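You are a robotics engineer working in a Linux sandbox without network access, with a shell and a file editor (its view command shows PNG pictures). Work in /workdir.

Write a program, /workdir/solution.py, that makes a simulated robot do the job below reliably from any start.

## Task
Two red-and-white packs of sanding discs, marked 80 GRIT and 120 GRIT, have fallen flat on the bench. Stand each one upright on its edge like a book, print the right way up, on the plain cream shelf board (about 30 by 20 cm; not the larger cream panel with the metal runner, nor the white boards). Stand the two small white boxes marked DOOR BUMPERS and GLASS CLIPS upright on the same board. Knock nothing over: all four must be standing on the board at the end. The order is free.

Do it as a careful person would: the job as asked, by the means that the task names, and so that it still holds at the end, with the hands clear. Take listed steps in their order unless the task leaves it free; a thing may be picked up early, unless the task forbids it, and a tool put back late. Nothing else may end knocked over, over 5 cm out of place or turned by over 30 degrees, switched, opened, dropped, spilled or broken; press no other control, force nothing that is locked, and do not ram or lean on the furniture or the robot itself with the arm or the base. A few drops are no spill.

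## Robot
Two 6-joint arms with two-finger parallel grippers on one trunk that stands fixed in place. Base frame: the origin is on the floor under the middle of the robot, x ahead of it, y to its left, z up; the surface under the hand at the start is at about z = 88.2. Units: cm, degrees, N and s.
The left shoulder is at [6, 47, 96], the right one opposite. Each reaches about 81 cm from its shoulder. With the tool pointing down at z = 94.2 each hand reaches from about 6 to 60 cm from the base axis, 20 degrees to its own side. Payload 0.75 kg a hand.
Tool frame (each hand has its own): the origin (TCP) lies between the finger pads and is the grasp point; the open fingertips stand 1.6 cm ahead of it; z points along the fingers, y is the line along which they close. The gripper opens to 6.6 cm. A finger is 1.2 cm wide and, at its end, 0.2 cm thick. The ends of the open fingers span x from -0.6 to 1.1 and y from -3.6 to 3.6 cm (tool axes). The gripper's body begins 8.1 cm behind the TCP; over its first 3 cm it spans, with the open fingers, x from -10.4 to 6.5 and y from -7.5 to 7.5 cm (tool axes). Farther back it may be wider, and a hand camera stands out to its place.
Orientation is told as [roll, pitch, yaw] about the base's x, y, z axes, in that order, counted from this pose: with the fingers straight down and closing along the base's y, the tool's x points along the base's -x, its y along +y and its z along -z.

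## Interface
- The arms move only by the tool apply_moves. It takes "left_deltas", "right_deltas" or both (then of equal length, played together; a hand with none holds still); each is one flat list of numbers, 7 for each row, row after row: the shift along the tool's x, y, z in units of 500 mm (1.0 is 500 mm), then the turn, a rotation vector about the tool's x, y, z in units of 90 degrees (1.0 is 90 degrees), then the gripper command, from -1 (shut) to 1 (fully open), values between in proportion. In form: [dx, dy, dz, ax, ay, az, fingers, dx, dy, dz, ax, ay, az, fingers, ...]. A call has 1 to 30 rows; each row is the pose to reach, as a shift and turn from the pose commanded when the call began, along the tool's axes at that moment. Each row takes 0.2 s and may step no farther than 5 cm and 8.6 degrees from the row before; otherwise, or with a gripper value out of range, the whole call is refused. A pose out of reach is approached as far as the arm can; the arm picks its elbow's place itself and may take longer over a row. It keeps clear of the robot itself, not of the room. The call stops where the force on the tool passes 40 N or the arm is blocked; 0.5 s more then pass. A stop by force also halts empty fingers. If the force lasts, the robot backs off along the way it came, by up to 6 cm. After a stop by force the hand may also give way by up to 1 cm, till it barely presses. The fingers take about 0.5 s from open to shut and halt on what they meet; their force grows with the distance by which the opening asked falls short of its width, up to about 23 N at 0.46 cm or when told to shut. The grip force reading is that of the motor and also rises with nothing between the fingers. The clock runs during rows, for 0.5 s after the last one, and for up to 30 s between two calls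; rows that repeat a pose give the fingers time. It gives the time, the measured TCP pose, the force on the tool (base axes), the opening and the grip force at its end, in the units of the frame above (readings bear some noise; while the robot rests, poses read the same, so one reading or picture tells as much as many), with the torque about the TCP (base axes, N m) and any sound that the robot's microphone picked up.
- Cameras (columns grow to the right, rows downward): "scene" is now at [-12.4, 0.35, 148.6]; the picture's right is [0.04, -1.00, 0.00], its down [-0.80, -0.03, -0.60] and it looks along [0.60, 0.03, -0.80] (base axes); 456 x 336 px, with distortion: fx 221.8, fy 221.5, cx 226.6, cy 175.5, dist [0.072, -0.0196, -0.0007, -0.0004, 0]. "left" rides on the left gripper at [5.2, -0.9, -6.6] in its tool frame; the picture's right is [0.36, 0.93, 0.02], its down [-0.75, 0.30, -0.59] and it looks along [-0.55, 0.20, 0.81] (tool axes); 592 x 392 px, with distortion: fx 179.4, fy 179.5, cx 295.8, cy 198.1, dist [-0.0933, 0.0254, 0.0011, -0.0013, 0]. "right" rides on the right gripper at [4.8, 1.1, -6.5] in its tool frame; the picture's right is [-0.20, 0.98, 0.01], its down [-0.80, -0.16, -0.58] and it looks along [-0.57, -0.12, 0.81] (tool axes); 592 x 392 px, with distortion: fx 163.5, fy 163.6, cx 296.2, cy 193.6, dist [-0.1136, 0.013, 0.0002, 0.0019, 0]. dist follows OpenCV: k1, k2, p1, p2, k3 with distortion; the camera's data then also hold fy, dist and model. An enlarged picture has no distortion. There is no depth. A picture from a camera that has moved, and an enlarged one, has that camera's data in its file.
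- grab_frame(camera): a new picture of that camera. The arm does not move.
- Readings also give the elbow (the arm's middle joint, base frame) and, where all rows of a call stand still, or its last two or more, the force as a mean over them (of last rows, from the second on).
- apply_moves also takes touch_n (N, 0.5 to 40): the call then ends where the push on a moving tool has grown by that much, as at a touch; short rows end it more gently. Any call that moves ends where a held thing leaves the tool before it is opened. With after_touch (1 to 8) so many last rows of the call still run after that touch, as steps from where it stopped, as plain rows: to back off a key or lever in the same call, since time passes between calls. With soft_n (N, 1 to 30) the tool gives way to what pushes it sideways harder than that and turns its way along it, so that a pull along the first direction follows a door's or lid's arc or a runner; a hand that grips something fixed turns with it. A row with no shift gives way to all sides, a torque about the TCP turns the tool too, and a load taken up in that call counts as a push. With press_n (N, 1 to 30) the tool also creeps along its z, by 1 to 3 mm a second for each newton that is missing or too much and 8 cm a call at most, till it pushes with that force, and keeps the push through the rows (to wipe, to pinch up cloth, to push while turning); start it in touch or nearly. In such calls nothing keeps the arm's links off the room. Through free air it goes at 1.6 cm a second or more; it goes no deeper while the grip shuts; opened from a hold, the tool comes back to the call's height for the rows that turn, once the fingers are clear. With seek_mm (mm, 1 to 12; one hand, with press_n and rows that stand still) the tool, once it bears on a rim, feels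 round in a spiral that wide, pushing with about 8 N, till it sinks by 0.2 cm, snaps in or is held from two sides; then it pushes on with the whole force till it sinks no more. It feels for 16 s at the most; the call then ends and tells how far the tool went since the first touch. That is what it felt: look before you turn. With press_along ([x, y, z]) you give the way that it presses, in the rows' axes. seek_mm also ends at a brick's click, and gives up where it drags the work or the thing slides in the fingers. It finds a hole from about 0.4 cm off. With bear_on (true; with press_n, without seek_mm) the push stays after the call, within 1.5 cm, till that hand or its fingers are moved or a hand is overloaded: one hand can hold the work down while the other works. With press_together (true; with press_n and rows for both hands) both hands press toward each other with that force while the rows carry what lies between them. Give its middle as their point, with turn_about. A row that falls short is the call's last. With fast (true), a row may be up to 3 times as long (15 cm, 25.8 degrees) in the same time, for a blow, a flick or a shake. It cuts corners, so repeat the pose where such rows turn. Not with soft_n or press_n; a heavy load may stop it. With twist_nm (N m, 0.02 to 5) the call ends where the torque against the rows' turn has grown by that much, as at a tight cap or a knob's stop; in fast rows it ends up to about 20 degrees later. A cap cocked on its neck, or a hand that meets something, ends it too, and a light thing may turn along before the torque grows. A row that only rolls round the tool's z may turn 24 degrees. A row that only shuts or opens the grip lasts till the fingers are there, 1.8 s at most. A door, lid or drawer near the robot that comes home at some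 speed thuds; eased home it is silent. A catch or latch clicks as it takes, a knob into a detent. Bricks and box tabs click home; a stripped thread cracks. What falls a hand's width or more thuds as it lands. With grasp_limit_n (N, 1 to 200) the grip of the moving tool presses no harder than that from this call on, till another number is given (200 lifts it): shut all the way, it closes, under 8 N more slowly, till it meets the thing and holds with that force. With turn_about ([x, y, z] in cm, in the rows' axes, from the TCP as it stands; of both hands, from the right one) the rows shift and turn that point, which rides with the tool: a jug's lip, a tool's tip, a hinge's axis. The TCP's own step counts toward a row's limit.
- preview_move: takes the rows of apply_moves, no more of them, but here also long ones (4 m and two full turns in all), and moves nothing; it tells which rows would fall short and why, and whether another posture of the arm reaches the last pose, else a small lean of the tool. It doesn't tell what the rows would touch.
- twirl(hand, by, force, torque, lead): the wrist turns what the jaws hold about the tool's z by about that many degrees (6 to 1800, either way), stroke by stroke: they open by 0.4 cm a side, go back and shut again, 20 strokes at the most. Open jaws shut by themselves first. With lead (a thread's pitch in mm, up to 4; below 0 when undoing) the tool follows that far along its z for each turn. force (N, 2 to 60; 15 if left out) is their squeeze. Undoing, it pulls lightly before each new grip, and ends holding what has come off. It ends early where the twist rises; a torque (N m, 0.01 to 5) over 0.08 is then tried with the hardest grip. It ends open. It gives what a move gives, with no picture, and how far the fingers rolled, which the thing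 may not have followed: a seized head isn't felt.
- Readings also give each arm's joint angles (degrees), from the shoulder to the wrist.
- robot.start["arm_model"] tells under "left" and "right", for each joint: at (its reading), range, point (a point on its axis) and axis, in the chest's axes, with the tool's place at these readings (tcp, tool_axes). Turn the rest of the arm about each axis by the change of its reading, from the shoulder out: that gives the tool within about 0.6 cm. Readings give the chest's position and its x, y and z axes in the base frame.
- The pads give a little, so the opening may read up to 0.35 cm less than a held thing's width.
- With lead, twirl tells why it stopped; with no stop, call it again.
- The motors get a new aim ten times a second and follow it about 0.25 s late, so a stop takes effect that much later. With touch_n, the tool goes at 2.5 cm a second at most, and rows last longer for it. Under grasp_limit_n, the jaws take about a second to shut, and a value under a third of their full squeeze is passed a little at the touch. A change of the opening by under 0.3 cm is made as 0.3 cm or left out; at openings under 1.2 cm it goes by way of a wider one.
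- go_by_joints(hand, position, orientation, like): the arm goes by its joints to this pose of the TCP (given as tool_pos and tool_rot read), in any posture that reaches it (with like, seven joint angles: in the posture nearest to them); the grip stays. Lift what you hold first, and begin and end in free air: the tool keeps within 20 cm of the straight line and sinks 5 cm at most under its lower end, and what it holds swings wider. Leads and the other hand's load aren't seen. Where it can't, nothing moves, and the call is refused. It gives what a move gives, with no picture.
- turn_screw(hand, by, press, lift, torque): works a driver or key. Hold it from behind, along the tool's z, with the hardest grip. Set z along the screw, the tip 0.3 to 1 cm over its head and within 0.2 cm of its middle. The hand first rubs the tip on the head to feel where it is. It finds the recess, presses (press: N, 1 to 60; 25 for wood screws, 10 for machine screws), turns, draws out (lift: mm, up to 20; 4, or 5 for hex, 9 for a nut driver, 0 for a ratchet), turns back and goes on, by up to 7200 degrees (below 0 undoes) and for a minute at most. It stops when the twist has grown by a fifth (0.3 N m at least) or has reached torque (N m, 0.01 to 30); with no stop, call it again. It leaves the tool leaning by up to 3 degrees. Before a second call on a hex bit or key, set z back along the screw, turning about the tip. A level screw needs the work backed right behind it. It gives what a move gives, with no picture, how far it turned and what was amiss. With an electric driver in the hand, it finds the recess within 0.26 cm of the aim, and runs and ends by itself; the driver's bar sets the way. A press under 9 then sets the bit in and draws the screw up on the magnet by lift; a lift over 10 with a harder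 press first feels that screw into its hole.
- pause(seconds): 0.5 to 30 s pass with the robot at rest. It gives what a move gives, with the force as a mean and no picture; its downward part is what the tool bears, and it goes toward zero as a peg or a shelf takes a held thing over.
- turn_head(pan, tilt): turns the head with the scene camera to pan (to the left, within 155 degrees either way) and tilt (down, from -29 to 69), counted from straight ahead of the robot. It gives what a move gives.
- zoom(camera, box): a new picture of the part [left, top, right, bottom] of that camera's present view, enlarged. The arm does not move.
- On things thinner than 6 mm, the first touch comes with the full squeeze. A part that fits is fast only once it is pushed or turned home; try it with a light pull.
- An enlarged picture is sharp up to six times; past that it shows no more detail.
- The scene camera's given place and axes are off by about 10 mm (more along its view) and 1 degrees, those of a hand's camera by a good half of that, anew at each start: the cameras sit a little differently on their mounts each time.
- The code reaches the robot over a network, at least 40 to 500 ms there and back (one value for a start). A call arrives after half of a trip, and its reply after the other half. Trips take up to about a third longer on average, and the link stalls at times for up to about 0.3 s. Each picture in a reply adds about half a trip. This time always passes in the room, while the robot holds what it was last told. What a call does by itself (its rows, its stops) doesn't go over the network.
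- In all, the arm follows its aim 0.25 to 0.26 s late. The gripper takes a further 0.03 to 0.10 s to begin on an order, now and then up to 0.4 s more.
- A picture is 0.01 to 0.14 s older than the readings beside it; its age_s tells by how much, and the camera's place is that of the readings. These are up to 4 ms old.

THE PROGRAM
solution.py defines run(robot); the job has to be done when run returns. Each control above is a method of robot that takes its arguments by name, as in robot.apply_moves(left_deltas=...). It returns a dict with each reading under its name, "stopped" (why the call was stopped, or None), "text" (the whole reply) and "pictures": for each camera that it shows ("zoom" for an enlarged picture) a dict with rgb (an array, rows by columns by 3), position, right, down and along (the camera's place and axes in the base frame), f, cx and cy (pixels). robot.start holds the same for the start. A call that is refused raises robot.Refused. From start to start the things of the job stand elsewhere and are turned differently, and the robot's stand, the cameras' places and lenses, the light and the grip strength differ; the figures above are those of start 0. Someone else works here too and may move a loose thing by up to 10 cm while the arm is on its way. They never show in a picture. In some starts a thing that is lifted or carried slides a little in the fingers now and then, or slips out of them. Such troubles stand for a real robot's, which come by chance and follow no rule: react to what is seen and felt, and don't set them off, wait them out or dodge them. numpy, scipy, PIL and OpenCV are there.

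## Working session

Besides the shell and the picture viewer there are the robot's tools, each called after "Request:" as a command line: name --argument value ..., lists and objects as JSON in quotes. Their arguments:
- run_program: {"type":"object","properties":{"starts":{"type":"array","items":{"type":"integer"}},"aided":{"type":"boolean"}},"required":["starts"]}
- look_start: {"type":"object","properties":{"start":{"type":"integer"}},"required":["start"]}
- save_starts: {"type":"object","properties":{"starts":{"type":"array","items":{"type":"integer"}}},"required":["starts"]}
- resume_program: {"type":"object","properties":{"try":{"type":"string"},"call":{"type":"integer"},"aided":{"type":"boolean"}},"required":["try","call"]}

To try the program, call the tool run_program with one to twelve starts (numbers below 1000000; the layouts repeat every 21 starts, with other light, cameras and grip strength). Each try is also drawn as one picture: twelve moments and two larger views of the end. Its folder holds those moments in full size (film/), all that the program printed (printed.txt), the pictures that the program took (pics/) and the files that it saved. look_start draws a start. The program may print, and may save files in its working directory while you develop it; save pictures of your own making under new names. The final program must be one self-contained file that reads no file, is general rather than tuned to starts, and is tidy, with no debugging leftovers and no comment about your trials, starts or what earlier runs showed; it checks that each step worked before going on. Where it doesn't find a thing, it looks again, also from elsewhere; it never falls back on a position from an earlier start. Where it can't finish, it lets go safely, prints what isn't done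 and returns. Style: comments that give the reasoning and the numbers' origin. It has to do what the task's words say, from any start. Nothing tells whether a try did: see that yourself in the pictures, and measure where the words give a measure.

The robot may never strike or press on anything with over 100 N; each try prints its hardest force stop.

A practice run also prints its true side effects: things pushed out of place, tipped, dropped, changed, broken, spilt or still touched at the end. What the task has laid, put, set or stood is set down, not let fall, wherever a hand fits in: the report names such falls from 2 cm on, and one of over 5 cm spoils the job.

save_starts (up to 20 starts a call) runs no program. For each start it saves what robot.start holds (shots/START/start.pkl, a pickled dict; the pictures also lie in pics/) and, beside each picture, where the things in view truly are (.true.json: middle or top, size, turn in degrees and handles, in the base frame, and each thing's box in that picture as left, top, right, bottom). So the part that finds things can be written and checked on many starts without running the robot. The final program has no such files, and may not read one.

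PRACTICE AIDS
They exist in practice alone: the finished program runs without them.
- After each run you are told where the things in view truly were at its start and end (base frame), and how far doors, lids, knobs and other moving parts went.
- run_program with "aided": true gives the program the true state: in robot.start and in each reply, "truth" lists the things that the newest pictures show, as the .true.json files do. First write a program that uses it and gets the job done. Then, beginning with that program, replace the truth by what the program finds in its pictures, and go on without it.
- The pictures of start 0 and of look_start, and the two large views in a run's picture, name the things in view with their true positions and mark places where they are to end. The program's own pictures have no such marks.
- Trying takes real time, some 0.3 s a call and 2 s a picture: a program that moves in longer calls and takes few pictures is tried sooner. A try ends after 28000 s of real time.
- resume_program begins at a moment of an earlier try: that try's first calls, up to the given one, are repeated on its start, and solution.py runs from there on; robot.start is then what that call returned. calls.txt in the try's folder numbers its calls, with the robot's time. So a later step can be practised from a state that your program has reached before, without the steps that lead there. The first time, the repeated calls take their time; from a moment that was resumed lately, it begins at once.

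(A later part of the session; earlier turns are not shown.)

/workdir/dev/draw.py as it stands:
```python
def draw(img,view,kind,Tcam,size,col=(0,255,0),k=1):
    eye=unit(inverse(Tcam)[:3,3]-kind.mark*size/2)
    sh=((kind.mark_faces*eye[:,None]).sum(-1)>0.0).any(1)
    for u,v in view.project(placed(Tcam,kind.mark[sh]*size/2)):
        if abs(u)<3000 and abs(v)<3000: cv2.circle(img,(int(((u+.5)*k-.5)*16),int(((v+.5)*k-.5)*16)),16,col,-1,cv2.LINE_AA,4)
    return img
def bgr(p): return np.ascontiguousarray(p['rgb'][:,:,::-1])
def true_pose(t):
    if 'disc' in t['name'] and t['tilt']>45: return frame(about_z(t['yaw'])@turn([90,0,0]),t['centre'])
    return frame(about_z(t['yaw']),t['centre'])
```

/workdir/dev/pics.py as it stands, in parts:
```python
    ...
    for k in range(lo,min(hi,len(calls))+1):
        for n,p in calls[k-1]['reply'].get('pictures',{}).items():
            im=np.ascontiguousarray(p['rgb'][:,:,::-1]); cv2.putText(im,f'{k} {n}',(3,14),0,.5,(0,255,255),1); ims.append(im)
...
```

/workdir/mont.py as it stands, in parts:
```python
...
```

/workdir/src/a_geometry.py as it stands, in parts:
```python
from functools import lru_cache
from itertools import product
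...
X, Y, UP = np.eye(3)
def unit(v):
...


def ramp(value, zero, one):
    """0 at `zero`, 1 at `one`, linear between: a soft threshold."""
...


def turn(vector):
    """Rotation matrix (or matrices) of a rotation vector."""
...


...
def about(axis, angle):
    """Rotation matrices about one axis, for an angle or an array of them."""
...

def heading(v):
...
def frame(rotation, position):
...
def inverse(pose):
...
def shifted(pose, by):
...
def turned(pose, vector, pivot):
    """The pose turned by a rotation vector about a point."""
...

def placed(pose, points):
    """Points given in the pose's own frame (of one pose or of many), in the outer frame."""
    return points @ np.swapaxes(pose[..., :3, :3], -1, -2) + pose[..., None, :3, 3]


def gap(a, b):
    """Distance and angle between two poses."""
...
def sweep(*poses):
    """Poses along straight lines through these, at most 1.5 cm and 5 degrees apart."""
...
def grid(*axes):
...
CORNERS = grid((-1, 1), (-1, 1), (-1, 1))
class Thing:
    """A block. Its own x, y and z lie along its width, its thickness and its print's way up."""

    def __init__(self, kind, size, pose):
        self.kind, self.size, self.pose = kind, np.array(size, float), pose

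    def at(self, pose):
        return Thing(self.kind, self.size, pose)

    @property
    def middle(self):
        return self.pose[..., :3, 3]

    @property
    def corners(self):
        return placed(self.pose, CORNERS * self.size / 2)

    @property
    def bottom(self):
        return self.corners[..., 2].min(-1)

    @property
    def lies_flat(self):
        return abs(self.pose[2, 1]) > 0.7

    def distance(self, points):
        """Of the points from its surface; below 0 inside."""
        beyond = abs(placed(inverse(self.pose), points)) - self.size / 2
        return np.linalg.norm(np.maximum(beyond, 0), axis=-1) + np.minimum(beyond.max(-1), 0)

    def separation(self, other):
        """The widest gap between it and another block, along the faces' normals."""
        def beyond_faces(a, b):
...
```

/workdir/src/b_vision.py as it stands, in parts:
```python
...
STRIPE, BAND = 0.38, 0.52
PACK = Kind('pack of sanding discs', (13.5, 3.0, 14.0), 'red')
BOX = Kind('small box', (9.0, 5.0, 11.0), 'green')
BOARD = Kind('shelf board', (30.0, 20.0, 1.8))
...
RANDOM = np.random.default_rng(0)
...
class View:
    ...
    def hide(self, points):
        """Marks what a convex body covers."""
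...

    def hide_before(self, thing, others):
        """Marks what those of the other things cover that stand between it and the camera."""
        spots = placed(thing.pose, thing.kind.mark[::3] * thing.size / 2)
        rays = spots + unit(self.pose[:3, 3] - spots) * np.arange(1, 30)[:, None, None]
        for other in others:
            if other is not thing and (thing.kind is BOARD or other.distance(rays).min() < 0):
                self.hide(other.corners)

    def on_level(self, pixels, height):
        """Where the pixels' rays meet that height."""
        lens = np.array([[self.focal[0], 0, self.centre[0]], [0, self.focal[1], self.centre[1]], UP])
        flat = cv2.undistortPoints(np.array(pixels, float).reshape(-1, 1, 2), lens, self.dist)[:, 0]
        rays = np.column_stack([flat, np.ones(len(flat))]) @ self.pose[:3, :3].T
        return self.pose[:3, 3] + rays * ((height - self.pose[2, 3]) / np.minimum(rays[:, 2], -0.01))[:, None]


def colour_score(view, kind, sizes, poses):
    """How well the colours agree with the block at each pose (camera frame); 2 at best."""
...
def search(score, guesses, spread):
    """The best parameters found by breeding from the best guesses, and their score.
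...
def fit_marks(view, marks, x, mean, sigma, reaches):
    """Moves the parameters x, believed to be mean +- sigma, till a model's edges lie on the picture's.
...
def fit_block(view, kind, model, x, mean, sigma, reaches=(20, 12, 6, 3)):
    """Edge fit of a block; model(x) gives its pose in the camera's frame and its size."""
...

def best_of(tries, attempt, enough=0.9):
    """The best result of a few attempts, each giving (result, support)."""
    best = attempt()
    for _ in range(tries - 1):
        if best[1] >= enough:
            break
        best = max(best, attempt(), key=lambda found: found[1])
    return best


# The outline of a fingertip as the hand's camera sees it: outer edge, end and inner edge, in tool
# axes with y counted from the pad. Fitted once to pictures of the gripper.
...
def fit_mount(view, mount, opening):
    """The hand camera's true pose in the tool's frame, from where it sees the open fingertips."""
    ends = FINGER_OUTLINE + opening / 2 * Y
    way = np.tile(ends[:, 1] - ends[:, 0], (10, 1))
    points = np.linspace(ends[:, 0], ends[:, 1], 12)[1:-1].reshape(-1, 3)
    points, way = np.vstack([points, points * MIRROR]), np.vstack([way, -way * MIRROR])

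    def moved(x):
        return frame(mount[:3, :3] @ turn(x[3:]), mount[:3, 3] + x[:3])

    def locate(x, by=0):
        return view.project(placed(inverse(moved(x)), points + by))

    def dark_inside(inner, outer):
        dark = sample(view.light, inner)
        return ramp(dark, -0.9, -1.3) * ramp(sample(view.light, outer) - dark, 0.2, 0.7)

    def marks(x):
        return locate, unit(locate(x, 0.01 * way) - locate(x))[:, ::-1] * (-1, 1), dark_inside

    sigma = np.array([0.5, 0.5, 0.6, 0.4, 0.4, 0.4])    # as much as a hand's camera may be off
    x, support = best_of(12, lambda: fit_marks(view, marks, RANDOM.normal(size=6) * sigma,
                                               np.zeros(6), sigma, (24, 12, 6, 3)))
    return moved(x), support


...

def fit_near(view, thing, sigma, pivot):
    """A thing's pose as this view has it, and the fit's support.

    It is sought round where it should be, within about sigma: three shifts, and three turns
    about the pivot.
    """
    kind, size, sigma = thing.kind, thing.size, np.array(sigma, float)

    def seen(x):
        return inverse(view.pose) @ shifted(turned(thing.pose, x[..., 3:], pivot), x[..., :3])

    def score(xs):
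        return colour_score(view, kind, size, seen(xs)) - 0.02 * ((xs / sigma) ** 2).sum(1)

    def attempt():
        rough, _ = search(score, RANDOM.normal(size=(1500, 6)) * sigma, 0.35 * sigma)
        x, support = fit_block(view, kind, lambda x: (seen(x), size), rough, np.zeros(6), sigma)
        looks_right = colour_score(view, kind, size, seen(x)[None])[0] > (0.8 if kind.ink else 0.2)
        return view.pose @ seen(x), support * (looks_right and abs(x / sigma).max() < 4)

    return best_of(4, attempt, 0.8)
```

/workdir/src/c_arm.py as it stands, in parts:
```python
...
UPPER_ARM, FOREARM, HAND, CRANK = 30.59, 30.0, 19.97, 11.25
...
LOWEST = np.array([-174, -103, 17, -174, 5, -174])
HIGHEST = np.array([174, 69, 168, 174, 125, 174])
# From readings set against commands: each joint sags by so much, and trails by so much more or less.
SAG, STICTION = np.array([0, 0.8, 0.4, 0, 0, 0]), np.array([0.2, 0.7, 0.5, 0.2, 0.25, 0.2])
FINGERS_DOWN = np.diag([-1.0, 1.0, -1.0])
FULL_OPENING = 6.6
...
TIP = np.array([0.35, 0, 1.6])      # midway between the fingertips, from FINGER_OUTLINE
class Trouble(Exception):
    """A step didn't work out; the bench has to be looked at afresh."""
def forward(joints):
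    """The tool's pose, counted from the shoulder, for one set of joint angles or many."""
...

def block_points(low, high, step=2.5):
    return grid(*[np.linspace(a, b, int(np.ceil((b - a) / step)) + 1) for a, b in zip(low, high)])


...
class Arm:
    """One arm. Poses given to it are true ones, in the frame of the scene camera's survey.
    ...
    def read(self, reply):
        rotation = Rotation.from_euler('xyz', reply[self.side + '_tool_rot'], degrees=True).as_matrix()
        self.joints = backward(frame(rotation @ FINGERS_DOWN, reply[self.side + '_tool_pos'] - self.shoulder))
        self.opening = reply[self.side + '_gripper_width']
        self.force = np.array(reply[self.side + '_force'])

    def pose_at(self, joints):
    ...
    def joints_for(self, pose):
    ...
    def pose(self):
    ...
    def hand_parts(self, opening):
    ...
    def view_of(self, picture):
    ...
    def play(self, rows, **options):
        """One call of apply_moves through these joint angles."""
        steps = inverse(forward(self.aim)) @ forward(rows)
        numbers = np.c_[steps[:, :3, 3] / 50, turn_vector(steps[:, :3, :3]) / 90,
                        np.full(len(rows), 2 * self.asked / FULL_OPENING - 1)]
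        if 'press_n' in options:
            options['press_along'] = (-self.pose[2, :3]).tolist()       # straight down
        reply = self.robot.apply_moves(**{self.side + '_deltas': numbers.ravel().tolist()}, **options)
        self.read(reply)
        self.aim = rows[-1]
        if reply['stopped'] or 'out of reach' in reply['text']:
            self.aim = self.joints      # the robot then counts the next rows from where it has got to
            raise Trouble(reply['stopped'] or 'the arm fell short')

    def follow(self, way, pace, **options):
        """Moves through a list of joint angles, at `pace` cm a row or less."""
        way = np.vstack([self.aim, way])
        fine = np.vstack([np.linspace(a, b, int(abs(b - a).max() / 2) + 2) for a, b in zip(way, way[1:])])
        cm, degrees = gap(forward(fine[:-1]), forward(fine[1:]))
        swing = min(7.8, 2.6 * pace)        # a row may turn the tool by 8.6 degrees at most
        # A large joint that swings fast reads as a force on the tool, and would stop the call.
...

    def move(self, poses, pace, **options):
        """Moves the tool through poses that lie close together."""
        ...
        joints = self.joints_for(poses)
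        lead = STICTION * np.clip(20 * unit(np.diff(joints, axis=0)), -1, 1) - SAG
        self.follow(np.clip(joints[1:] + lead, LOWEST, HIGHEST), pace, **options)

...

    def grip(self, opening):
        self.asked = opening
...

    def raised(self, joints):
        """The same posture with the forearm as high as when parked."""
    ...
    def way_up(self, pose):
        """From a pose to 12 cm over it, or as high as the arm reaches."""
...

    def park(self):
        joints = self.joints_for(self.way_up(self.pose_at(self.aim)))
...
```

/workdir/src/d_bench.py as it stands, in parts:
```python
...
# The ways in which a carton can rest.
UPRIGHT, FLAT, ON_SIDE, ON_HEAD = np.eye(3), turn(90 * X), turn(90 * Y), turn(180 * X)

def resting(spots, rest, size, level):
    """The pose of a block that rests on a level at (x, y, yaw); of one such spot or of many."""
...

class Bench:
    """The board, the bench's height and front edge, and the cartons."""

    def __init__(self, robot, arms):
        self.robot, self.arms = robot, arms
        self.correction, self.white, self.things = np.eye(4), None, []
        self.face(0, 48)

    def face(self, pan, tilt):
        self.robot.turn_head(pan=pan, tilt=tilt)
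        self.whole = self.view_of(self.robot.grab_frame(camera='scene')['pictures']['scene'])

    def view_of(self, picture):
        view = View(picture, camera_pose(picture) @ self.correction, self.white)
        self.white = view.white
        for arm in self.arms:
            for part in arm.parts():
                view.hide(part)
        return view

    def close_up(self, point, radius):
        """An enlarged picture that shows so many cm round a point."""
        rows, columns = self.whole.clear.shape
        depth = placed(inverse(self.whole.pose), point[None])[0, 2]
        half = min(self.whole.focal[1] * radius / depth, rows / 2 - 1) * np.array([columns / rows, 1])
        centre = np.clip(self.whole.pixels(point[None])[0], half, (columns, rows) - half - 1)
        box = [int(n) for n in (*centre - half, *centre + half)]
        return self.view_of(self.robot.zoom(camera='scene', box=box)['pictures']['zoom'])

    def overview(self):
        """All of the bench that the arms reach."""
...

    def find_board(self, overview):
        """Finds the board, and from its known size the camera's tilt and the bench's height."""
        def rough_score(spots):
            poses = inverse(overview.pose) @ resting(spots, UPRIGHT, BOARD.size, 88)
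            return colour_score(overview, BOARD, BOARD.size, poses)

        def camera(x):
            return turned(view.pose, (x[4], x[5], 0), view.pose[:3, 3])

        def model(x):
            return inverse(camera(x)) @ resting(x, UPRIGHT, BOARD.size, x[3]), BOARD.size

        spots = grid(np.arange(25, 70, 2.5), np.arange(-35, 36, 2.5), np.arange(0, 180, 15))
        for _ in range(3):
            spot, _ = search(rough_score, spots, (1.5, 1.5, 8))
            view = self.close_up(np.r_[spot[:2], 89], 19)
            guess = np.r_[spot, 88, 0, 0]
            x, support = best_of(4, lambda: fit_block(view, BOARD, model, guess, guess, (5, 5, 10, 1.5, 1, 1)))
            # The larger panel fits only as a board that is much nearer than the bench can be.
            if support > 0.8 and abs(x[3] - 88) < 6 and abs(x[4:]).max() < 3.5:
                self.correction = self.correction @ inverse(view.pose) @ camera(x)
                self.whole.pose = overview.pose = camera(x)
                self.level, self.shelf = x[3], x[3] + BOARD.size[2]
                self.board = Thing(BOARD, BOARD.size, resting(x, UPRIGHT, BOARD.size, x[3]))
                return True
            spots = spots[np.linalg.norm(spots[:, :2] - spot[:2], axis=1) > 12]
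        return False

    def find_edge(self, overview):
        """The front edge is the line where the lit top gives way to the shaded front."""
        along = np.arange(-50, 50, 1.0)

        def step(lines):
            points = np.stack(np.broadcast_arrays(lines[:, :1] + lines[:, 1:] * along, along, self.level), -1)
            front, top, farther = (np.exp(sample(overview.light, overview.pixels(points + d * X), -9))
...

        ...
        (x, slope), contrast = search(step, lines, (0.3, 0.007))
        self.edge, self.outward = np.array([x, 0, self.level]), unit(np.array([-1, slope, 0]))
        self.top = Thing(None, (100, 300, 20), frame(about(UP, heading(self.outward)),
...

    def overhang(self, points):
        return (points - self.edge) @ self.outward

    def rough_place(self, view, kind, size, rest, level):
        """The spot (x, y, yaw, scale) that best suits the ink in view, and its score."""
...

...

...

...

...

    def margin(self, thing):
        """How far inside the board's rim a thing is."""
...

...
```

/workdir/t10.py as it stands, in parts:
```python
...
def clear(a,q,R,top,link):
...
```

View /workdir/v/p.png

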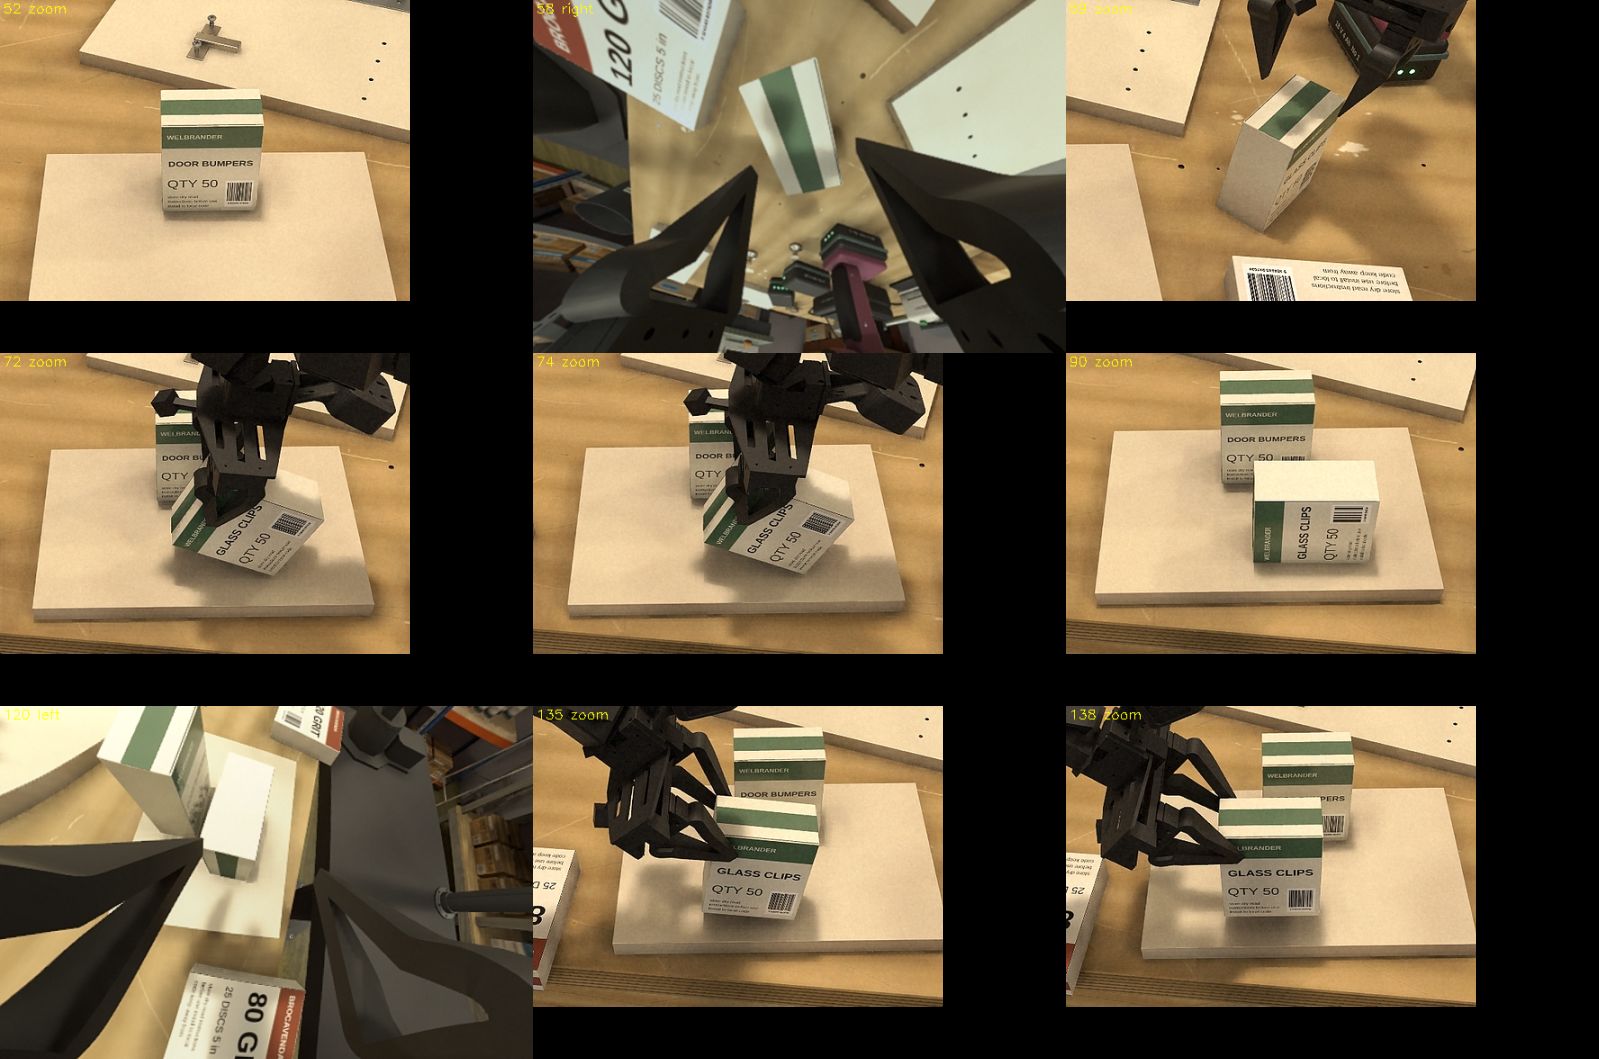

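```bash
cd /workdir && cat > dev/rp.py <<'EOF'
# rebuilds the state at a call of a recorded run
import pickle,sys,glob,time
sys.path.insert(0,'/workdir')
from mont import mont
exec(''.join(open(f).read() for f in sorted(glob.glob('/workdir/src/[a-z]_*.py'))))
exec(open('/workdir/dev/draw.py').read())
np.set_printoptions(precision=2,suppress=True,linewidth=200)
class Rec:
    def __init__(s,run):
        s.start,s.calls=pickle.load(open(f'/workdir/runs/{run}/calls.pkl','rb'))[:2]
    def at(s,k):
        arms=[]
        for side in('left','right'):
            a=Arm.__new__(Arm); a.side=side; a.shoulder=np.add(s.start['chest position'],s.start['arm_model'][side]['point'][1])
            for c in s.calls[:k]:
                if c['side']==side: a.__dict__.update(c['state'])
                if side+'_tool_pos' in c['reply']: a.read(c['reply'])
            a.hand=np.vstack(a.hand_parts(FULL_OPENING)); arms.append(a)
        B=Bench.__new__(Bench); B.arms=arms
        for c in s.calls[:k]:
            if 'correction' in c['state']: B.__dict__.update(c['state'])
        if B.white.ndim==0: B.white=None
        return B,arms
    def view(s,k):
        B,arms=s.at(k); (n,p),=s.calls[k-1]['reply']['pictures'].items()
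        return (B if n in('scene','zoom') else arms[n=='right']).view_of(p),bgr(p)
EOF
cat > t12.py <<'EOF'
exec(open('dev/rp.py').read())
R=Rec('011_start1'); B,(l,r)=R.at(72); v,im=R.view(72)
t=Thing(BOX,[8.34,4.64,10.17],turned(frame(about(UP,-90),[34.94,-3.47,97.15]),-60*X,r.pose[:3,3]))
p,s=fit_near(v,t,(1,1.5,1.5,15,3,3),r.pose[:3,3]); print(s,p,'tip in box',placed(inverse(p)@r.pose,np.array([TIP,TIP*0])),'bottom',t.at(p).bottom)
B0,(l0,r0)=R.at(69); print('tip at grip',placed(inverse(frame(about(UP,-44.1),[44.91,-30.06,93.35]))@r0.pose,np.array([TIP,TIP*0])))
for k in(8,52,90):
    v,_=R.view(k) if k>8 else (R.at(9)[0].view_of(R.calls[7]['reply']['pictures']['zoom']),0)
    p2,s=fit_near(v,Thing(BOARD,BOARD.size,frame(about(UP,90),[39.7,-3.5,89.15])),(1,1,.02,.1,.1,4),np.array([39.7,-3.5,89])); print(k,s,p2[:3,3],heading(p2[:3,0]))
for k in (69,70,71): print(R.calls[k-1]['reply']['text'][:600].replace('\n',' | '),len(R.calls[k-1]['rows']))
EOF
python3 t12.py; cat runs/011_start1/printed.txt | head; sed -n 84,92p runs/011_start1/calls.txt | cut -c1-150
```

```text
0.9065420560747663 [[ 0.02  1.   -0.   35.43]
 [-0.44  0.01  0.9  -6.77]
 [ 0.9  -0.01  0.44 96.  ]
 [ 0.    0.    0.    1.  ]] tip in box [[-0.28 -0.32  3.33]
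 [ 1.35 -0.34  3.52]] bottom 89.98700788585829
tip at grip [[-0.   -0.08 -0.08]
 [ 0.54 -0.08  1.47]]
8 0.9942528735632183 [39.75 -3.47 89.15] 90.01643759983492
52 0.8536585365853658 [39.71 -3.49 89.15] 90.02976820496819
90 0.9367816091954023 [39.78 -3.02 89.15] 90.51658693095072
clock: 113.1 | left_tool_pos: [31.79, 53.76, 116.25] | left_tool_rot: [-0.1, 1.3, 15.0] | left_force: [8.3, 1.7, 5.7] | left_mean force: [8.5, 1.54, 5.96] | left_moment: [-0.12, -0.02, -0.01] | left_gripper_width: 6.6 | left_grip_force: 0.0 | left_joint angles: [-14.8, -13.7, 0.0, 84.9, 0.2, 110.1, 0.2] | left_elbow: [4.71, 46.69, 126.59] | right_tool_pos: [44.88, -30.01, 95.18] | right_tool_rot: [0.7, 5.7, -49.8] | right_force: [1.1, -0.1, 6.2] | right_mean force: [1.08, 0.02, 5.19] | right_moment: [-0.3, 0.36, 0.02] | right_gripper_width: 4.51 | right_grip_force: 16.2 | right_joint angles: [21.0, 15.9, 0.0, 89.8, 5.8, 75.6,  3
clock: 115.7 | left_tool_pos: [31.79, 53.76, 116.25] | left_tool_rot: [-0.1, 1.3, 15.0] | left_force: [8.9, 1.9, 5.3] | left_moment: [-0.13, -0.01, 0.02] | left_gripper_width: 6.6 | left_grip_force: 0.0 | left_joint angles: [-14.8, -13.7, 0.0, 84.9, 0.2, 110.1, 0.2] | left_elbow: [4.71, 46.69, 126.59] | right_tool_pos: [45.09, -29.89, 98.63] | right_tool_rot: [0.0, 6.0, -49.9] | right_force: [-0.4, -0.8, -10.3] | right_moment: [0.27, -0.41, 0.01] | right_gripper_width: 4.53 | right_grip_force: 12.7 | right_joint angles: [21.0, 15.4, 0.0, 84.0, 5.7, 82.6, 70.0] | right_elbow: [18.81, -42.1, 123.4] | right joints allow a turn ab 7
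clock: 119.7 | left_tool_pos: [31.79, 53.76, 116.25] | left_tool_rot: [-0.1, 1.3, 15.0] | left_force: [9.0, 1.6, 6.1] | left_moment: [-0.1, -0.03, -0.01] | left_gripper_width: 6.6 | left_grip_force: 0.1 | left_joint angles: [-14.8, -13.7, 0.0, 84.9, 0.2, 110.1, 0.2] | left_elbow: [4.71, 46.69, 126.59] | right_tool_pos: [34.68, -3.37, 99.25] | right_tool_rot: [0.8, 8.0, -95.5] | right_force: [-11.3, -18.2, -7.9] | right_moment: [0.39, -0.32, 0.04] | right_gripper_width: 4.53 | right_grip_force: 12.3 | right_joint angles: [55.5, 28.7, 0.0, 62.1, 3.3, 81.8, 150.7] | right_elbow: [17.09, -30.8, 119.51] | right joints allow a turn  16
The small box: there is no way to bring it onto the board.
The small box: there is no way to bring it onto the board.
The small box: there is no way to bring it onto the board.
The small box: there is no way to bring it onto the board.
The small box: it has moved.
84 133.5 s apply_moves
85 135.0 s apply_moves
86 137.6 s apply_moves
87 144.3 s apply_moves
88 146.0 s apply_moves
89 146.9 s go_by_joints
90 147.2 s zoom
91 147.8 s zoom
92 148.4 s zoom
```

```bash
cd /workdir && cat > t13.py <<'EOF'
exec(open('dev/rp.py').read())
import matplotlib; matplotlib.use('Agg'); import matplotlib.pyplot as plt
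EOF
python3 t13.py 2>&1 | tail -1
cat > t13.py <<'EOF'
exec(open('dev/rp.py').read())
for run in sys.argv[1:]:
  R=Rec(run); _,arms=R.at(6)
  for a in arms:
    D=[]
    for c in R.calls[6:]:
        if c['name']=='apply_moves' and c['side']==a.side and 'press_n' not in c['args'] and 'lower_till_borne' not in c['stack'] and 'grip' not in c['stack']:
            a.read(c['reply']); rows=np.vstack([c['aim'],c['rows']]); last=rows[-1]-rows[max(-4,-len(rows))]
            mv=a.joints-c['before']; d=np.where((abs(mv)>0.3)&(abs(last)>0.3)&((len(rows)<5)|(abs(last)>2)),np.sign(last),0)
            p=forward(a.joints)[:3,3]; r1=np.hypot(*p[:2]); r2=r1-UPPER_ARM*np.sin(np.radians(a.joints[1]+CRANK))
            D.append(np.r_[a.joints-rows[-1],d,r1,r2,1<a.opening<6])
    D=np.array(D); out=''
    for j in range(6):
        m=D[:,6+j]!=0; d=D[m,6+j]; r=(D[m,12]/50 if j==1 else D[m,13]/35)
        A=np.c_[d*0+1,-d]
        if j in(1,2): A=np.c_[A,r-1,-d*(r-1),D[m,14]*r]
        x=np.linalg.lstsq(A,D[m,j],rcond=None)[0]; out+=f' {x} ({np.std(D[m,j]-A@x):.2f})'
    print(run[-7:],a.side[0],out)
EOF
python3 t13.py 011_start0 011_start1 011_start4
```

```text
ModuleNotFoundError: No module named 'matplotlib'
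_start0 l  [0.01 0.33] (0.19) [1.32 1.06 1.2  0.71 0.19] (0.20) [ 0.39  0.5  -0.29 -0.76  0.16] (0.25) [0.14 0.4 ] (0.22) [0.01 0.39] (0.43) [-0.03  0.21] (0.25)
_start0 r  [-0.04  0.18] (0.14) [1.23 0.98 0.9  0.9  0.41] (0.16) [-0.    0.14 -3.88 -4.04  0.22] (0.25) [0.12 0.12] (0.22) [-0.08  0.38] (0.34) [0.04 0.17] (0.22)
_start1 l  [-0.05  0.19] (0.20) [1.19 1.03 1.13 0.46 0.33] (0.14) [ 0.38  0.55  0.12 -0.19 -0.  ] (0.23) [0.08 0.35] (0.28) [0.01 0.22] (0.34) [-0.09  0.18] (0.25)
_start1 r  [0.07 0.19] (0.11) [1.41 1.06 1.53 0.52 0.17] (0.16) [ 0.16  0.23 -1.36 -1.75 -0.07] (0.28) [0.24 0.18] (0.19) [-0.08  0.41] (0.40) [0.02 0.34] (0.24)
_start4 l  [0.31 0.11] (0.83) [1.23 1.04 1.74 0.98 0.2 ] (0.13) [ 1.73  1.98 -3.76 -2.6  -2.13] (1.51) [-0.14  0.2 ] (0.30) [-0.17  0.42] (1.00) [0.16 0.36] (0.65)
_start4 r  [0.01 0.2 ] (0.10) [ 2.91  2.45  4.14  3.1  -0.02] (0.16) [ 0.66  0.85  0.63  0.44 -0.18] (0.20) [0.04 0.25] (0.13) [-0.19  0.45] (0.34) [-0.08  0.16] (0.17)
```

```bash
cd /workdir && rm -rf src_old && cp -r src src_old && python3 - <<'EOF'
import re
def sub(f,a,b):
    s=open(f).read(); assert s.count(a)==1,(f,a,s.count(a)); open(f,'w').write(s.replace(a,b))
def between(f,a,z,b):
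    s=open(f).read(); i=s.index(a); j=s.index(z,i) if z else len(s); open(f,'w').write(s[:i]+b+s[j:])
open('dev/ed.py','w').write('''def sub(f,a,b):
    s=open(f).read(); assert s.count(a)==1,(f,a,s.count(a)); open(f,'w').write(s.replace(a,b))
def between(f,a,z,b):
    s=open(f).read(); i=s.index(a); j=s.index(z,i) if z else len(s); open(f,'w').write(s[:i]+b+s[j:])
A,V,C,D,E,F=['/workdir/src/'+n+'.py' for n in 'a_geometry b_vision c_arm d_bench e_plan f_job'.split()]
''')
exec(open('dev/ed.py').read())
sub(A,'from functools','from collections import Counter\nfrom contextlib import suppress\nfrom functools')
sub(A,'''def placed(pose''','''def varied(pose, x, axes):
    """The pose shifted by x[:3] along the axes of another pose, and turned by x[3:6] about them."""
    return axes @ frame(turn(x[..., 3:6]), x[..., :3]) @ inverse(axes) @ pose


def placed(pose''')
between(V,'def best_of','# The outline of a fingertip','''def best_of(attempts, enough=0.9):
    """The best of these attempts, each (result, support); no more are made once one is good enough."""
    best = None, -1.0
    for attempt in attempts:
        best = max(best, attempt, key=lambda found: found[1])
        if best[1] >= enough:
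            break
    return best


''')
between(V,'    x, support = best_of(12','    return moved(x)','''    x, support = best_of(fit_marks(view, marks, guess, np.zeros(6), sigma, (24, 12, 6, 3))
                         for guess in RANDOM.normal(size=(12, 6)) * sigma)
''')
between(V,'def fit_near',None,'''def fit_near(view, thing, sigma, axes):
    """A thing's pose as this view has it, and the fit's support.

    It is sought round where it should be, within about sigma: three shifts along the axes and
    three turns about them.
    """
    kind, size, sigma = thing.kind, thing.size, np.array(sigma, float)

    def seen(x):
        return inverse(view.pose) @ varied(thing.pose, x, axes)

    def score(xs):
        return colour_score(view, kind, size, seen(xs)) - 0.02 * ((xs / sigma) ** 2).sum(1)

    def attempt(afresh):
        x = search(score, RANDOM.normal(size=(1500, 6)) * sigma, 0.35 * sigma)[0] if afresh else np.zeros(6)
        x, support = fit_block(view, kind, lambda x: (seen(x), size), x, np.zeros(6), sigma)
        looks_right = colour_score(view, kind, size, seen(x)[None])[0] > (0.8 if kind.ink else 0.2)
        return view.pose @ seen(x), support * (looks_right and abs(x / sigma).max() < 4)

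    return best_of((attempt(k > 0) for k in range(5)), 0.85)


''')
between(C,'# From readings set against commands','FINGERS_DOWN','''# From readings set against commands: each joint sags by so much, and friction makes it trail by
# so much. The shoulder's figures are those at 50 cm of reach, and grow in proportion to it.
SAG, STICTION = np.array([0, 1.3, 0.45, 0.1, -0.1, 0]), np.array([0.2, 0.95, 0.5, 0.25, 0.3, 0.2])
''')
sub(C,'''def block_points''','''def aim_for(joints, sense):
    """What to command for the joints to end at these angles, each turning in that sense (-1 to 1)."""
    reach = np.linalg.norm(forward(joints)[..., :2, 3], axis=-1, keepdims=True)
    return joints + np.where(np.arange(6) == 1, reach / 50, 1) * (STICTION * sense - SAG)


def block_points''')
sub(C,'''        self.force = np.array(reply[self.side + '_force'])
''','')
sub(C,'''        reply = self.robot.apply_moves(**{self.side + '_deltas': numbers.ravel().tolist()}, **options)
''','''        try:
            reply = self.robot.apply_moves(**{self.side + '_deltas': numbers.ravel().tolist()}, **options)
        except self.robot.Refused as refusal:
            raise Trouble(f'a move was refused ({refusal})') from refusal
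''')
sub(C,'way = np.vstack([self.aim, way])','way = np.vstack([self.aim, np.clip(way, LOWEST, HIGHEST)])')
between(C,'        lead = STICTION','    def grip','''        sense = np.clip(20 * unit(np.diff(joints, axis=0)), -1, 1)
        self.follow(aim_for(joints, np.vstack([sense[0], sense])), pace, **options)

    def move_to(self, pose, pace):
        self.move(sweep(self.pose, pose), pace)

    def step_to(self, pose):
        """A short step from where the tool is read to be. Joints that turn back first take up their slack."""
        step = self.joints_for(pose) - self.joints
        sense = np.sign(step) * (abs(step) > 0.08)
        taut = aim_for(self.joints, 0.85 * sense)
        taut = np.where(sense * (taut - self.aim) > 0, taut, self.aim)
        self.follow([taut, taut + step], 1.0)

    def settle(self, pose, within):
        for _ in range(3):
            cm, degrees = gap(self.pose, pose)
            if cm < within and degrees < 1:
                return
            self.step_to(pose)
        if gap(self.pose, pose)[0] > 1:
            raise Trouble('the hand is held back')

''')
between(C,'    def park',None,'''    @property
    def is_parked(self):
        return np.allclose(self.aim, self.parked)

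    def park(self):
        joints = self.joints_for(self.way_up(self.pose_at(self.aim)))
        self.follow([*joints, self.raised(joints[-1]), self.parked], 4.5)
        # Rows count from the pose last commanded, which can't be read. This call sets it outright.
        pose = shifted(forward(self.parked), self.shoulder)
        angles = Rotation.from_matrix(pose[:3, :3] @ FINGERS_DOWN).as_euler('xyz', degrees=True)
        with suppress(self.robot.Refused):
            self.read(self.robot.go_by_joints(hand=self.side, position=pose[:3, 3].tolist(),
                                              orientation=angles.tolist()))


''')

between(D,'class Bench','    def face','''class Bench:
    """The board, the bench's height and front edge, and the cartons."""

    def __init__(self, robot, arms):
        self.robot, self.arms = robot, arms
        self.correction, self.white, self.whole = np.eye(4), None, None
        self.board = self.level = self.shelf = self.edge = self.outward = self.top = None
        self.things = []        # the cartons whose places are known
        self.missing = [Thing(kind, kind.size, None) for kind in (PACK, PACK, BOX, BOX)]

    def survey(self):
        """Looks at the board and each carton, and searches for whatever isn't where it was."""
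        board_seen = self.board is not None and self.follow(self.board)
        self.missing += [thing for thing in self.things if not self.follow(thing)]
        self.things = [thing for thing in self.things if thing not in self.missing]
        for pan, tilt in ((0, 48), (18, 48), (-18, 48), (0, 38), (0, 56)):
            if board_seen and self.top and not self.missing:
                break
            self.face(pan, tilt)
            overview = self.overview()
            board_seen = board_seen or self.find_board(overview)
            if board_seen and (self.top or self.find_edge(overview)):
                for thing in list(self.missing):
                    if self.find(thing, overview):
                        self.missing.remove(thing)
                        self.things.append(thing)
        if not (board_seen and self.top):
            raise Trouble("the board or the bench's edge can't be found")

''')
sub(D,'''best_of(4, lambda: fit_block(view, BOARD, model, guess, guess, (5, 5, 10, 1.5, 1, 1)))''','''best_of(fit_block(view, BOARD, model, guess, guess, sigma) for _ in range(4))''')
between(D,'    def find_board','    def find_edge','''    def find_board(self, overview):
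        """Finds the board. The first time, its known size gives the camera's tilt and the bench's height."""
        level = self.level or 88
        sigma = (5, 5, 10, 0.01, 0.01, 0.01) if self.level else (5, 5, 10, 1.5, 1, 1)

        def rough_score(spots):
            poses = inverse(overview.pose) @ resting(spots, UPRIGHT, BOARD.size, level)
            return colour_score(overview, BOARD, BOARD.size, poses)

        def camera(x):
            return turned(view.pose, (x[4], x[5], 0), view.pose[:3, 3])

        def model(x):
            return inverse(camera(x)) @ resting(x, UPRIGHT, BOARD.size, x[3]), BOARD.size

        spots = grid(np.arange(25, 70, 2.5), np.arange(-35, 36, 2.5), np.arange(0, 180, 15))
        for _ in range(3):
            spot, _ = search(rough_score, spots, (1.5, 1.5, 8))
            view = self.close_up(np.r_[spot[:2], level], 19)
            for thing in self.things:
                view.hide(thing.corners)
            guess = np.r_[spot, level, 0, 0]
            x, support = best_of(fit_block(view, BOARD, model, guess, guess, sigma) for _ in range(4))
            # The larger panel fits only as a board that is much nearer than the bench can be.
            if support > 0.75 and abs(x[3] - level) < 6 and abs(x[4:]).max() < 3.5:
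                self.correction = self.correction @ inverse(view.pose) @ camera(x)
                self.whole.pose = overview.pose = camera(x)
                self.level, self.shelf = x[3], x[3] + BOARD.size[2]
                self.board = Thing(BOARD, BOARD.size, resting(x, UPRIGHT, BOARD.size, x[3]))
                return True
            spots = spots[np.linalg.norm(spots[:, :2] - spot[:2], axis=1) > 12]
        return False

''')
between(D,'        self.edge, self.outward = np.array','    def overhang','''        if contrast > 0.08:
            self.edge, self.outward = np.array([x, 0, self.level]), unit(np.array([-1, slope, 0]))
            self.top = Thing(None, (100, 300, 20), frame(about(UP, heading(self.outward)),
                                                         self.edge - 50 * self.outward - 10 * UP))
        return contrast > 0.08

''')
between(D,'    def rough_place','    def margin','''    def at_rest(self, spots, rest, sizes):
        """Poses of a carton at these spots: on the bench, on the board, or aslant on the board's rim."""
        poses, axes = resting(spots, rest, sizes, self.level), self.board.pose[:3, :2]
        aside = (poses[:, :3, 3] - self.board.middle) @ axes
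        extent = (abs(axes.T @ poses[:, :3, :3]) * np.reshape(sizes, (-1, 1, 3))).sum(-1) / 2
        beyond = (abs(aside) - BOARD.size[:2] / 2) / extent     # 0: its middle on the rim; 1: clear of it
        rim = np.eye(2)[beyond.argmax(1)]
        beyond, extent = beyond.max(1), (extent * rim).sum(1)
        rise = BOARD.size[2] * (beyond < 1) / (1 + np.maximum(beyond, 0))
        slope = np.degrees(np.minimum(rise / extent, 0.35)) * (beyond > 0)
        tilt = turn(slope[:, None] * np.cross(UP, np.sign(aside) * rim @ axes.T))
        return frame(tilt @ poses[:, :3, :3], poses[:, :3, 3] + rise[:, None] * UP)

    def rough_place(self, view, thing, rest):
        """The pose of a carton that best suits the ink in view, and its score."""
        kind, size = thing.kind, thing.size
        ink = np.argwhere(cv2.blur(view.ink[kind.ink] * view.clear, (2, 2)) > 0.5)[:, ::-1]
        ground = view.on_level(ink, self.level + size[2] / 2) if len(ink) else np.zeros((0, 3))
        ink = ink[(ground[:, 0] < 92) & (abs(ground[:, 1]) < 65) & (self.overhang(ground) < 16)]
        if len(ink) < 5:
            return None, -1.0

        # Each guess (x, y, yaw, scale) lays some inked spot of the carton on some inked pixel.
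        # Pixels in a large patch are drawn less often, so that a small patch gets its turn too.
        cells = ink // 16 @ (1, 1000)
        _, cell, count = np.unique(cells, return_inverse=True, return_counts=True)
        pixels = RANDOM.choice(ink, 3000, p=count[cell] ** -0.5 / (count[cell] ** -0.5).sum())
        spots = np.c_[np.zeros((3000, 2)), RANDOM.uniform(0, 360, 3000), np.ones(3000)]
        inked = RANDOM.choice(kind.spot[kind.spot_ink], 3000) * size / 2
        inked = placed(resting(spots, rest, size, self.level + 0.9), inked[:, None])[:, 0]
        spots[:, :2] = (view.on_level(pixels, inked[:, 2]) - inked)[:, :2]

        def score(spots):
            sizes = spots[:, 3:] * size
            poses = self.at_rest(spots, rest, sizes)
            overlap = sum(ramp(other.separation(thing.at(poses)), -0.5, -2.5) for other in self.things)
            return (colour_score(view, kind, sizes, inverse(view.pose) @ poses)
                    - 10 * (spots[:, 3] - 1) ** 2 - overlap)

        spot, best = search(score, spots, (1, 1, 8, 0.02 if thing.pose is None else 0))
        return self.at_rest(spot[None], rest, size)[0], best

    def exact_place(self, view, thing, rest):
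        """The carton as it rests so in this view, and the fit's support. A new one is also measured."""
        def model(x):
            size = thing.size * (1 + x[6] + x[7:])
            pose = shifted(varied(rough, x, axes), abs(rest[2]) @ (size - thing.size) / 2 * UP)
            return inverse(view.pose) @ pose, size

        rough, score = self.rough_place(view.without_ink_of(self.things), thing, rest)
        if score < 0.6:
            return None, 0.0
        view, axes = view.looking_past(self.things, thing.at(rough)), frame(UPRIGHT, rough[:3, 3])
        # Sizes vary by some percent, mostly all together; a pack's thickness varies by itself.
        loose = np.array([0.06, 0.01, 0.05 if thing.kind is PACK else 0.01, 0.01])
        sigma = np.r_[self.freedom(thing.at(rough)) * (3, 3, 1, 1, 1, 2.5), loose * (1 if thing.pose is None else 0.01)]
        x, support = fit_block(view, thing.kind, model, np.zeros(10), np.zeros(10), sigma)
        pose, size = model(x)
        looks_right = colour_score(view, thing.kind, size, pose[None])[0] > 0.8
        return Thing(thing.kind, size, view.pose @ pose), support * looks_right

    def find(self, thing, overview):
        """Searches the whole bench for a carton; tells whether it was found."""
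        overview = overview.without_ink_of(self.things)
        for _ in range(4):
            rough, score = best_of((self.rough_place(overview, thing, rest) for rest in RESTS), 2)
            if score < 0.6:
                break
            view = self.close_up(rough[:3, 3], 14)
            found, support = best_of((self.exact_place(view, thing, rest) for rest in RESTS), 1)
            if support > 0.72:
                thing.pose, thing.size = found.pose, found.size
                return True
            overview.hide(thing.at(rough).corners)
        return False

    def freedom(self, thing):
        """How far a thing at rest may be from where it is believed to be; more if it is on the board's rim."""
        inside = (BOARD.size / 2 - abs(placed(inverse(self.board.pose), thing.middle[None])))[0, :2].min()
        aslant = inside < 1 and self.board.separation(thing) < 0.3
        return np.array([1, 1, 0.4, 4, 4, 4] if aslant else [1, 1, 0.02, 0.1, 0.1, 4])

    def look_at(self, thing, sigma=None, axes=None):
        """The pose of a thing that is near where it is believed to be; None if it isn't seen there."""
        if sigma is None:
            sigma, axes = self.freedom(thing), frame(UPRIGHT, thing.middle)
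        view = self.close_up(thing.middle, 19 if thing is self.board else 13)
        pose, support = fit_near(view.looking_past(self.things, thing), thing, sigma, axes)
        return pose if support > 0.65 else None

    def follow(self, thing):
        """Brings a thing's pose up to date; tells whether it is still about there."""
        pose = self.look_at(thing)
        if pose is not None:
            thing.pose = pose
        return pose is not None

''')
sub(D,"UPRIGHT, FLAT, ON_SIDE, ON_HEAD = np.eye(3)","RESTS = UPRIGHT, FLAT, ON_SIDE, ON_HEAD = np.eye(3)")
between(V,'    def hide_before','    def on_level','''    def without(self, bodies):
        view = copy(self)
        view.clear = self.clear.copy()
        for points in bodies:
            view.hide(points)
        return view

    def without_ink_of(self, cartons):
        """The view without these cartons' inked tops, so that they aren't taken for another's."""
        top = 1.08 * np.maximum(CORNERS, (-1, -1, BAND - 0.15))
        return self.without(placed(carton.pose, top * carton.size / 2) for carton in cartons)

    def looking_past(self, others, thing):
        """The view without those of the others that stand between the thing and the camera."""
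        spots = placed(thing.pose, thing.kind.mark[::3] * thing.size / 2)
        rays = spots + unit(self.pose[:3, 3] - spots) * np.arange(1, 30)[:, None, None]
        return self.without(other.corners for other in others if other is not thing
                            and (thing.kind is BOARD or other.distance(rays).min() < 0))

''')
sub(A,'from functools','from copy import copy\nfrom functools')
EOF
```

```text
(no output)
```

```bash
cd /workdir && wc -l src/*.py && grep -n "def \|^class " src/b_vision.py src/c_arm.py src/d_bench.py | cut -c1-110 | awk -F: '{printf "%s; ", $3}' | tr -s ' ' && cat dev/ed.py && cat src/*.py > /tmp/x.py && python3 -m py_compile /tmp/x.py && echo OK
```

```text
  144 src/a_geometry.py
  352 src/b_vision.py
  265 src/c_arm.py
  231 src/d_bench.py
  255 src/e_plan.py
  160 src/f_job.py
 1407 total
class Kind; def __init__(self, name, size, ink=None); def inked(self, point, face); def camera_pose(picture); def sample(image, pixels, outside=0); class View; def __init__(self, picture, pose, white=None); def white_by_wood(self, rgb); def project(self, points); def pixels(self, points); def hide(self, points); def without(self, bodies); def without_ink_of(self, cartons); def looking_past(self, others, thing); def on_level(self, pixels, height); def colour_score(view, kind, sizes, poses); def facing(points, faces); def mean(values, weights); def colours(points); def search(score, guesses, spread); def colour_steps(view, pixels, outward, offsets, suits); def fit_marks(view, marks, x, mean, sigma, reaches); def score(moves); def fit_block(view, kind, model, x, mean, sigma, reaches=(20, 12, 6, 3)); def marks(now); def locate(trial, by=0); def suits(inner, outer); def best_of(attempts, enough=0.9); def fit_mount(view, mount, opening); def moved(x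); def locate(x, by=0); def dark_inside(inner, outer); def marks(x); def hide_fingers(view, mount, opening); def fit_near(view, thing, sigma, axes); def seen(x); def score(xs); def attempt(afresh); class Trouble(Exception); def forward(joints); def backward(pose); def acos(value); def atan(y, x); def leeway(joints); def aim_for(joints, sense); def block_points(low, high, step=2.5); class Arm; def __init__(self, robot, side); def read(self, reply); def pose_at(self, joints); def joints_for(self, pose); def pose(self); def learn(self, joints, true_pose); def misfit(x); def hand_parts(self, opening); def parts(self); def room_to_body(self, joints); def can_follow(self, poses, spare=0); def view_of(self, picture); def look(self); def play(self, rows, **options); def follow(self, way, pace, **options); def move(self, poses, pace, **options); def move_to(self, pose, pace); def step_to(self, pose); def settle(self, pose, within); def grip(self, opening); def raised(self, joints); def way_up(self, pose); def swing_to(self, pose); def is_parked(self); def park(self); def resting(spots, rest, size, level); class Bench; def __init__(self, robot, arms); def survey(self); def face(self, pan, tilt); def view_of(self, picture); def close_up(self, point, radius); def overview(self); def find_board(self, overview); def rough_score(spots); def camera(x); def model(x); def find_edge(self, overview); def step(lines); def overhang(self, points); def at_rest(self, spots, rest, sizes); def rough_place(self, view, thing, rest); def score(spots); def exact_place(self, view, thing, rest); def model(x); def find(self, thing, overview); def freedom(self, thing); def look_at(self, thing, sigma=None, axes=None); def follow(self, thing); def margin(self, thing); def stands_on_board(self, thing); def obstacles(self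, thing); def sub(f,a,b):
    s=open(f).read(); assert s.count(a)==1,(f,a,s.count(a)); open(f,'w').write(s.replace(a,b))
def between(f,a,z,b):
    s=open(f).read(); i=s.index(a); j=s.index(z,i) if z else len(s); open(f,'w').write(s[:i]+b+s[j:])
A,V,C,D,E,F=['/workdir/src/'+n+'.py' for n in 'a_geometry b_vision c_arm d_bench e_plan f_job'.split()]
OK
```

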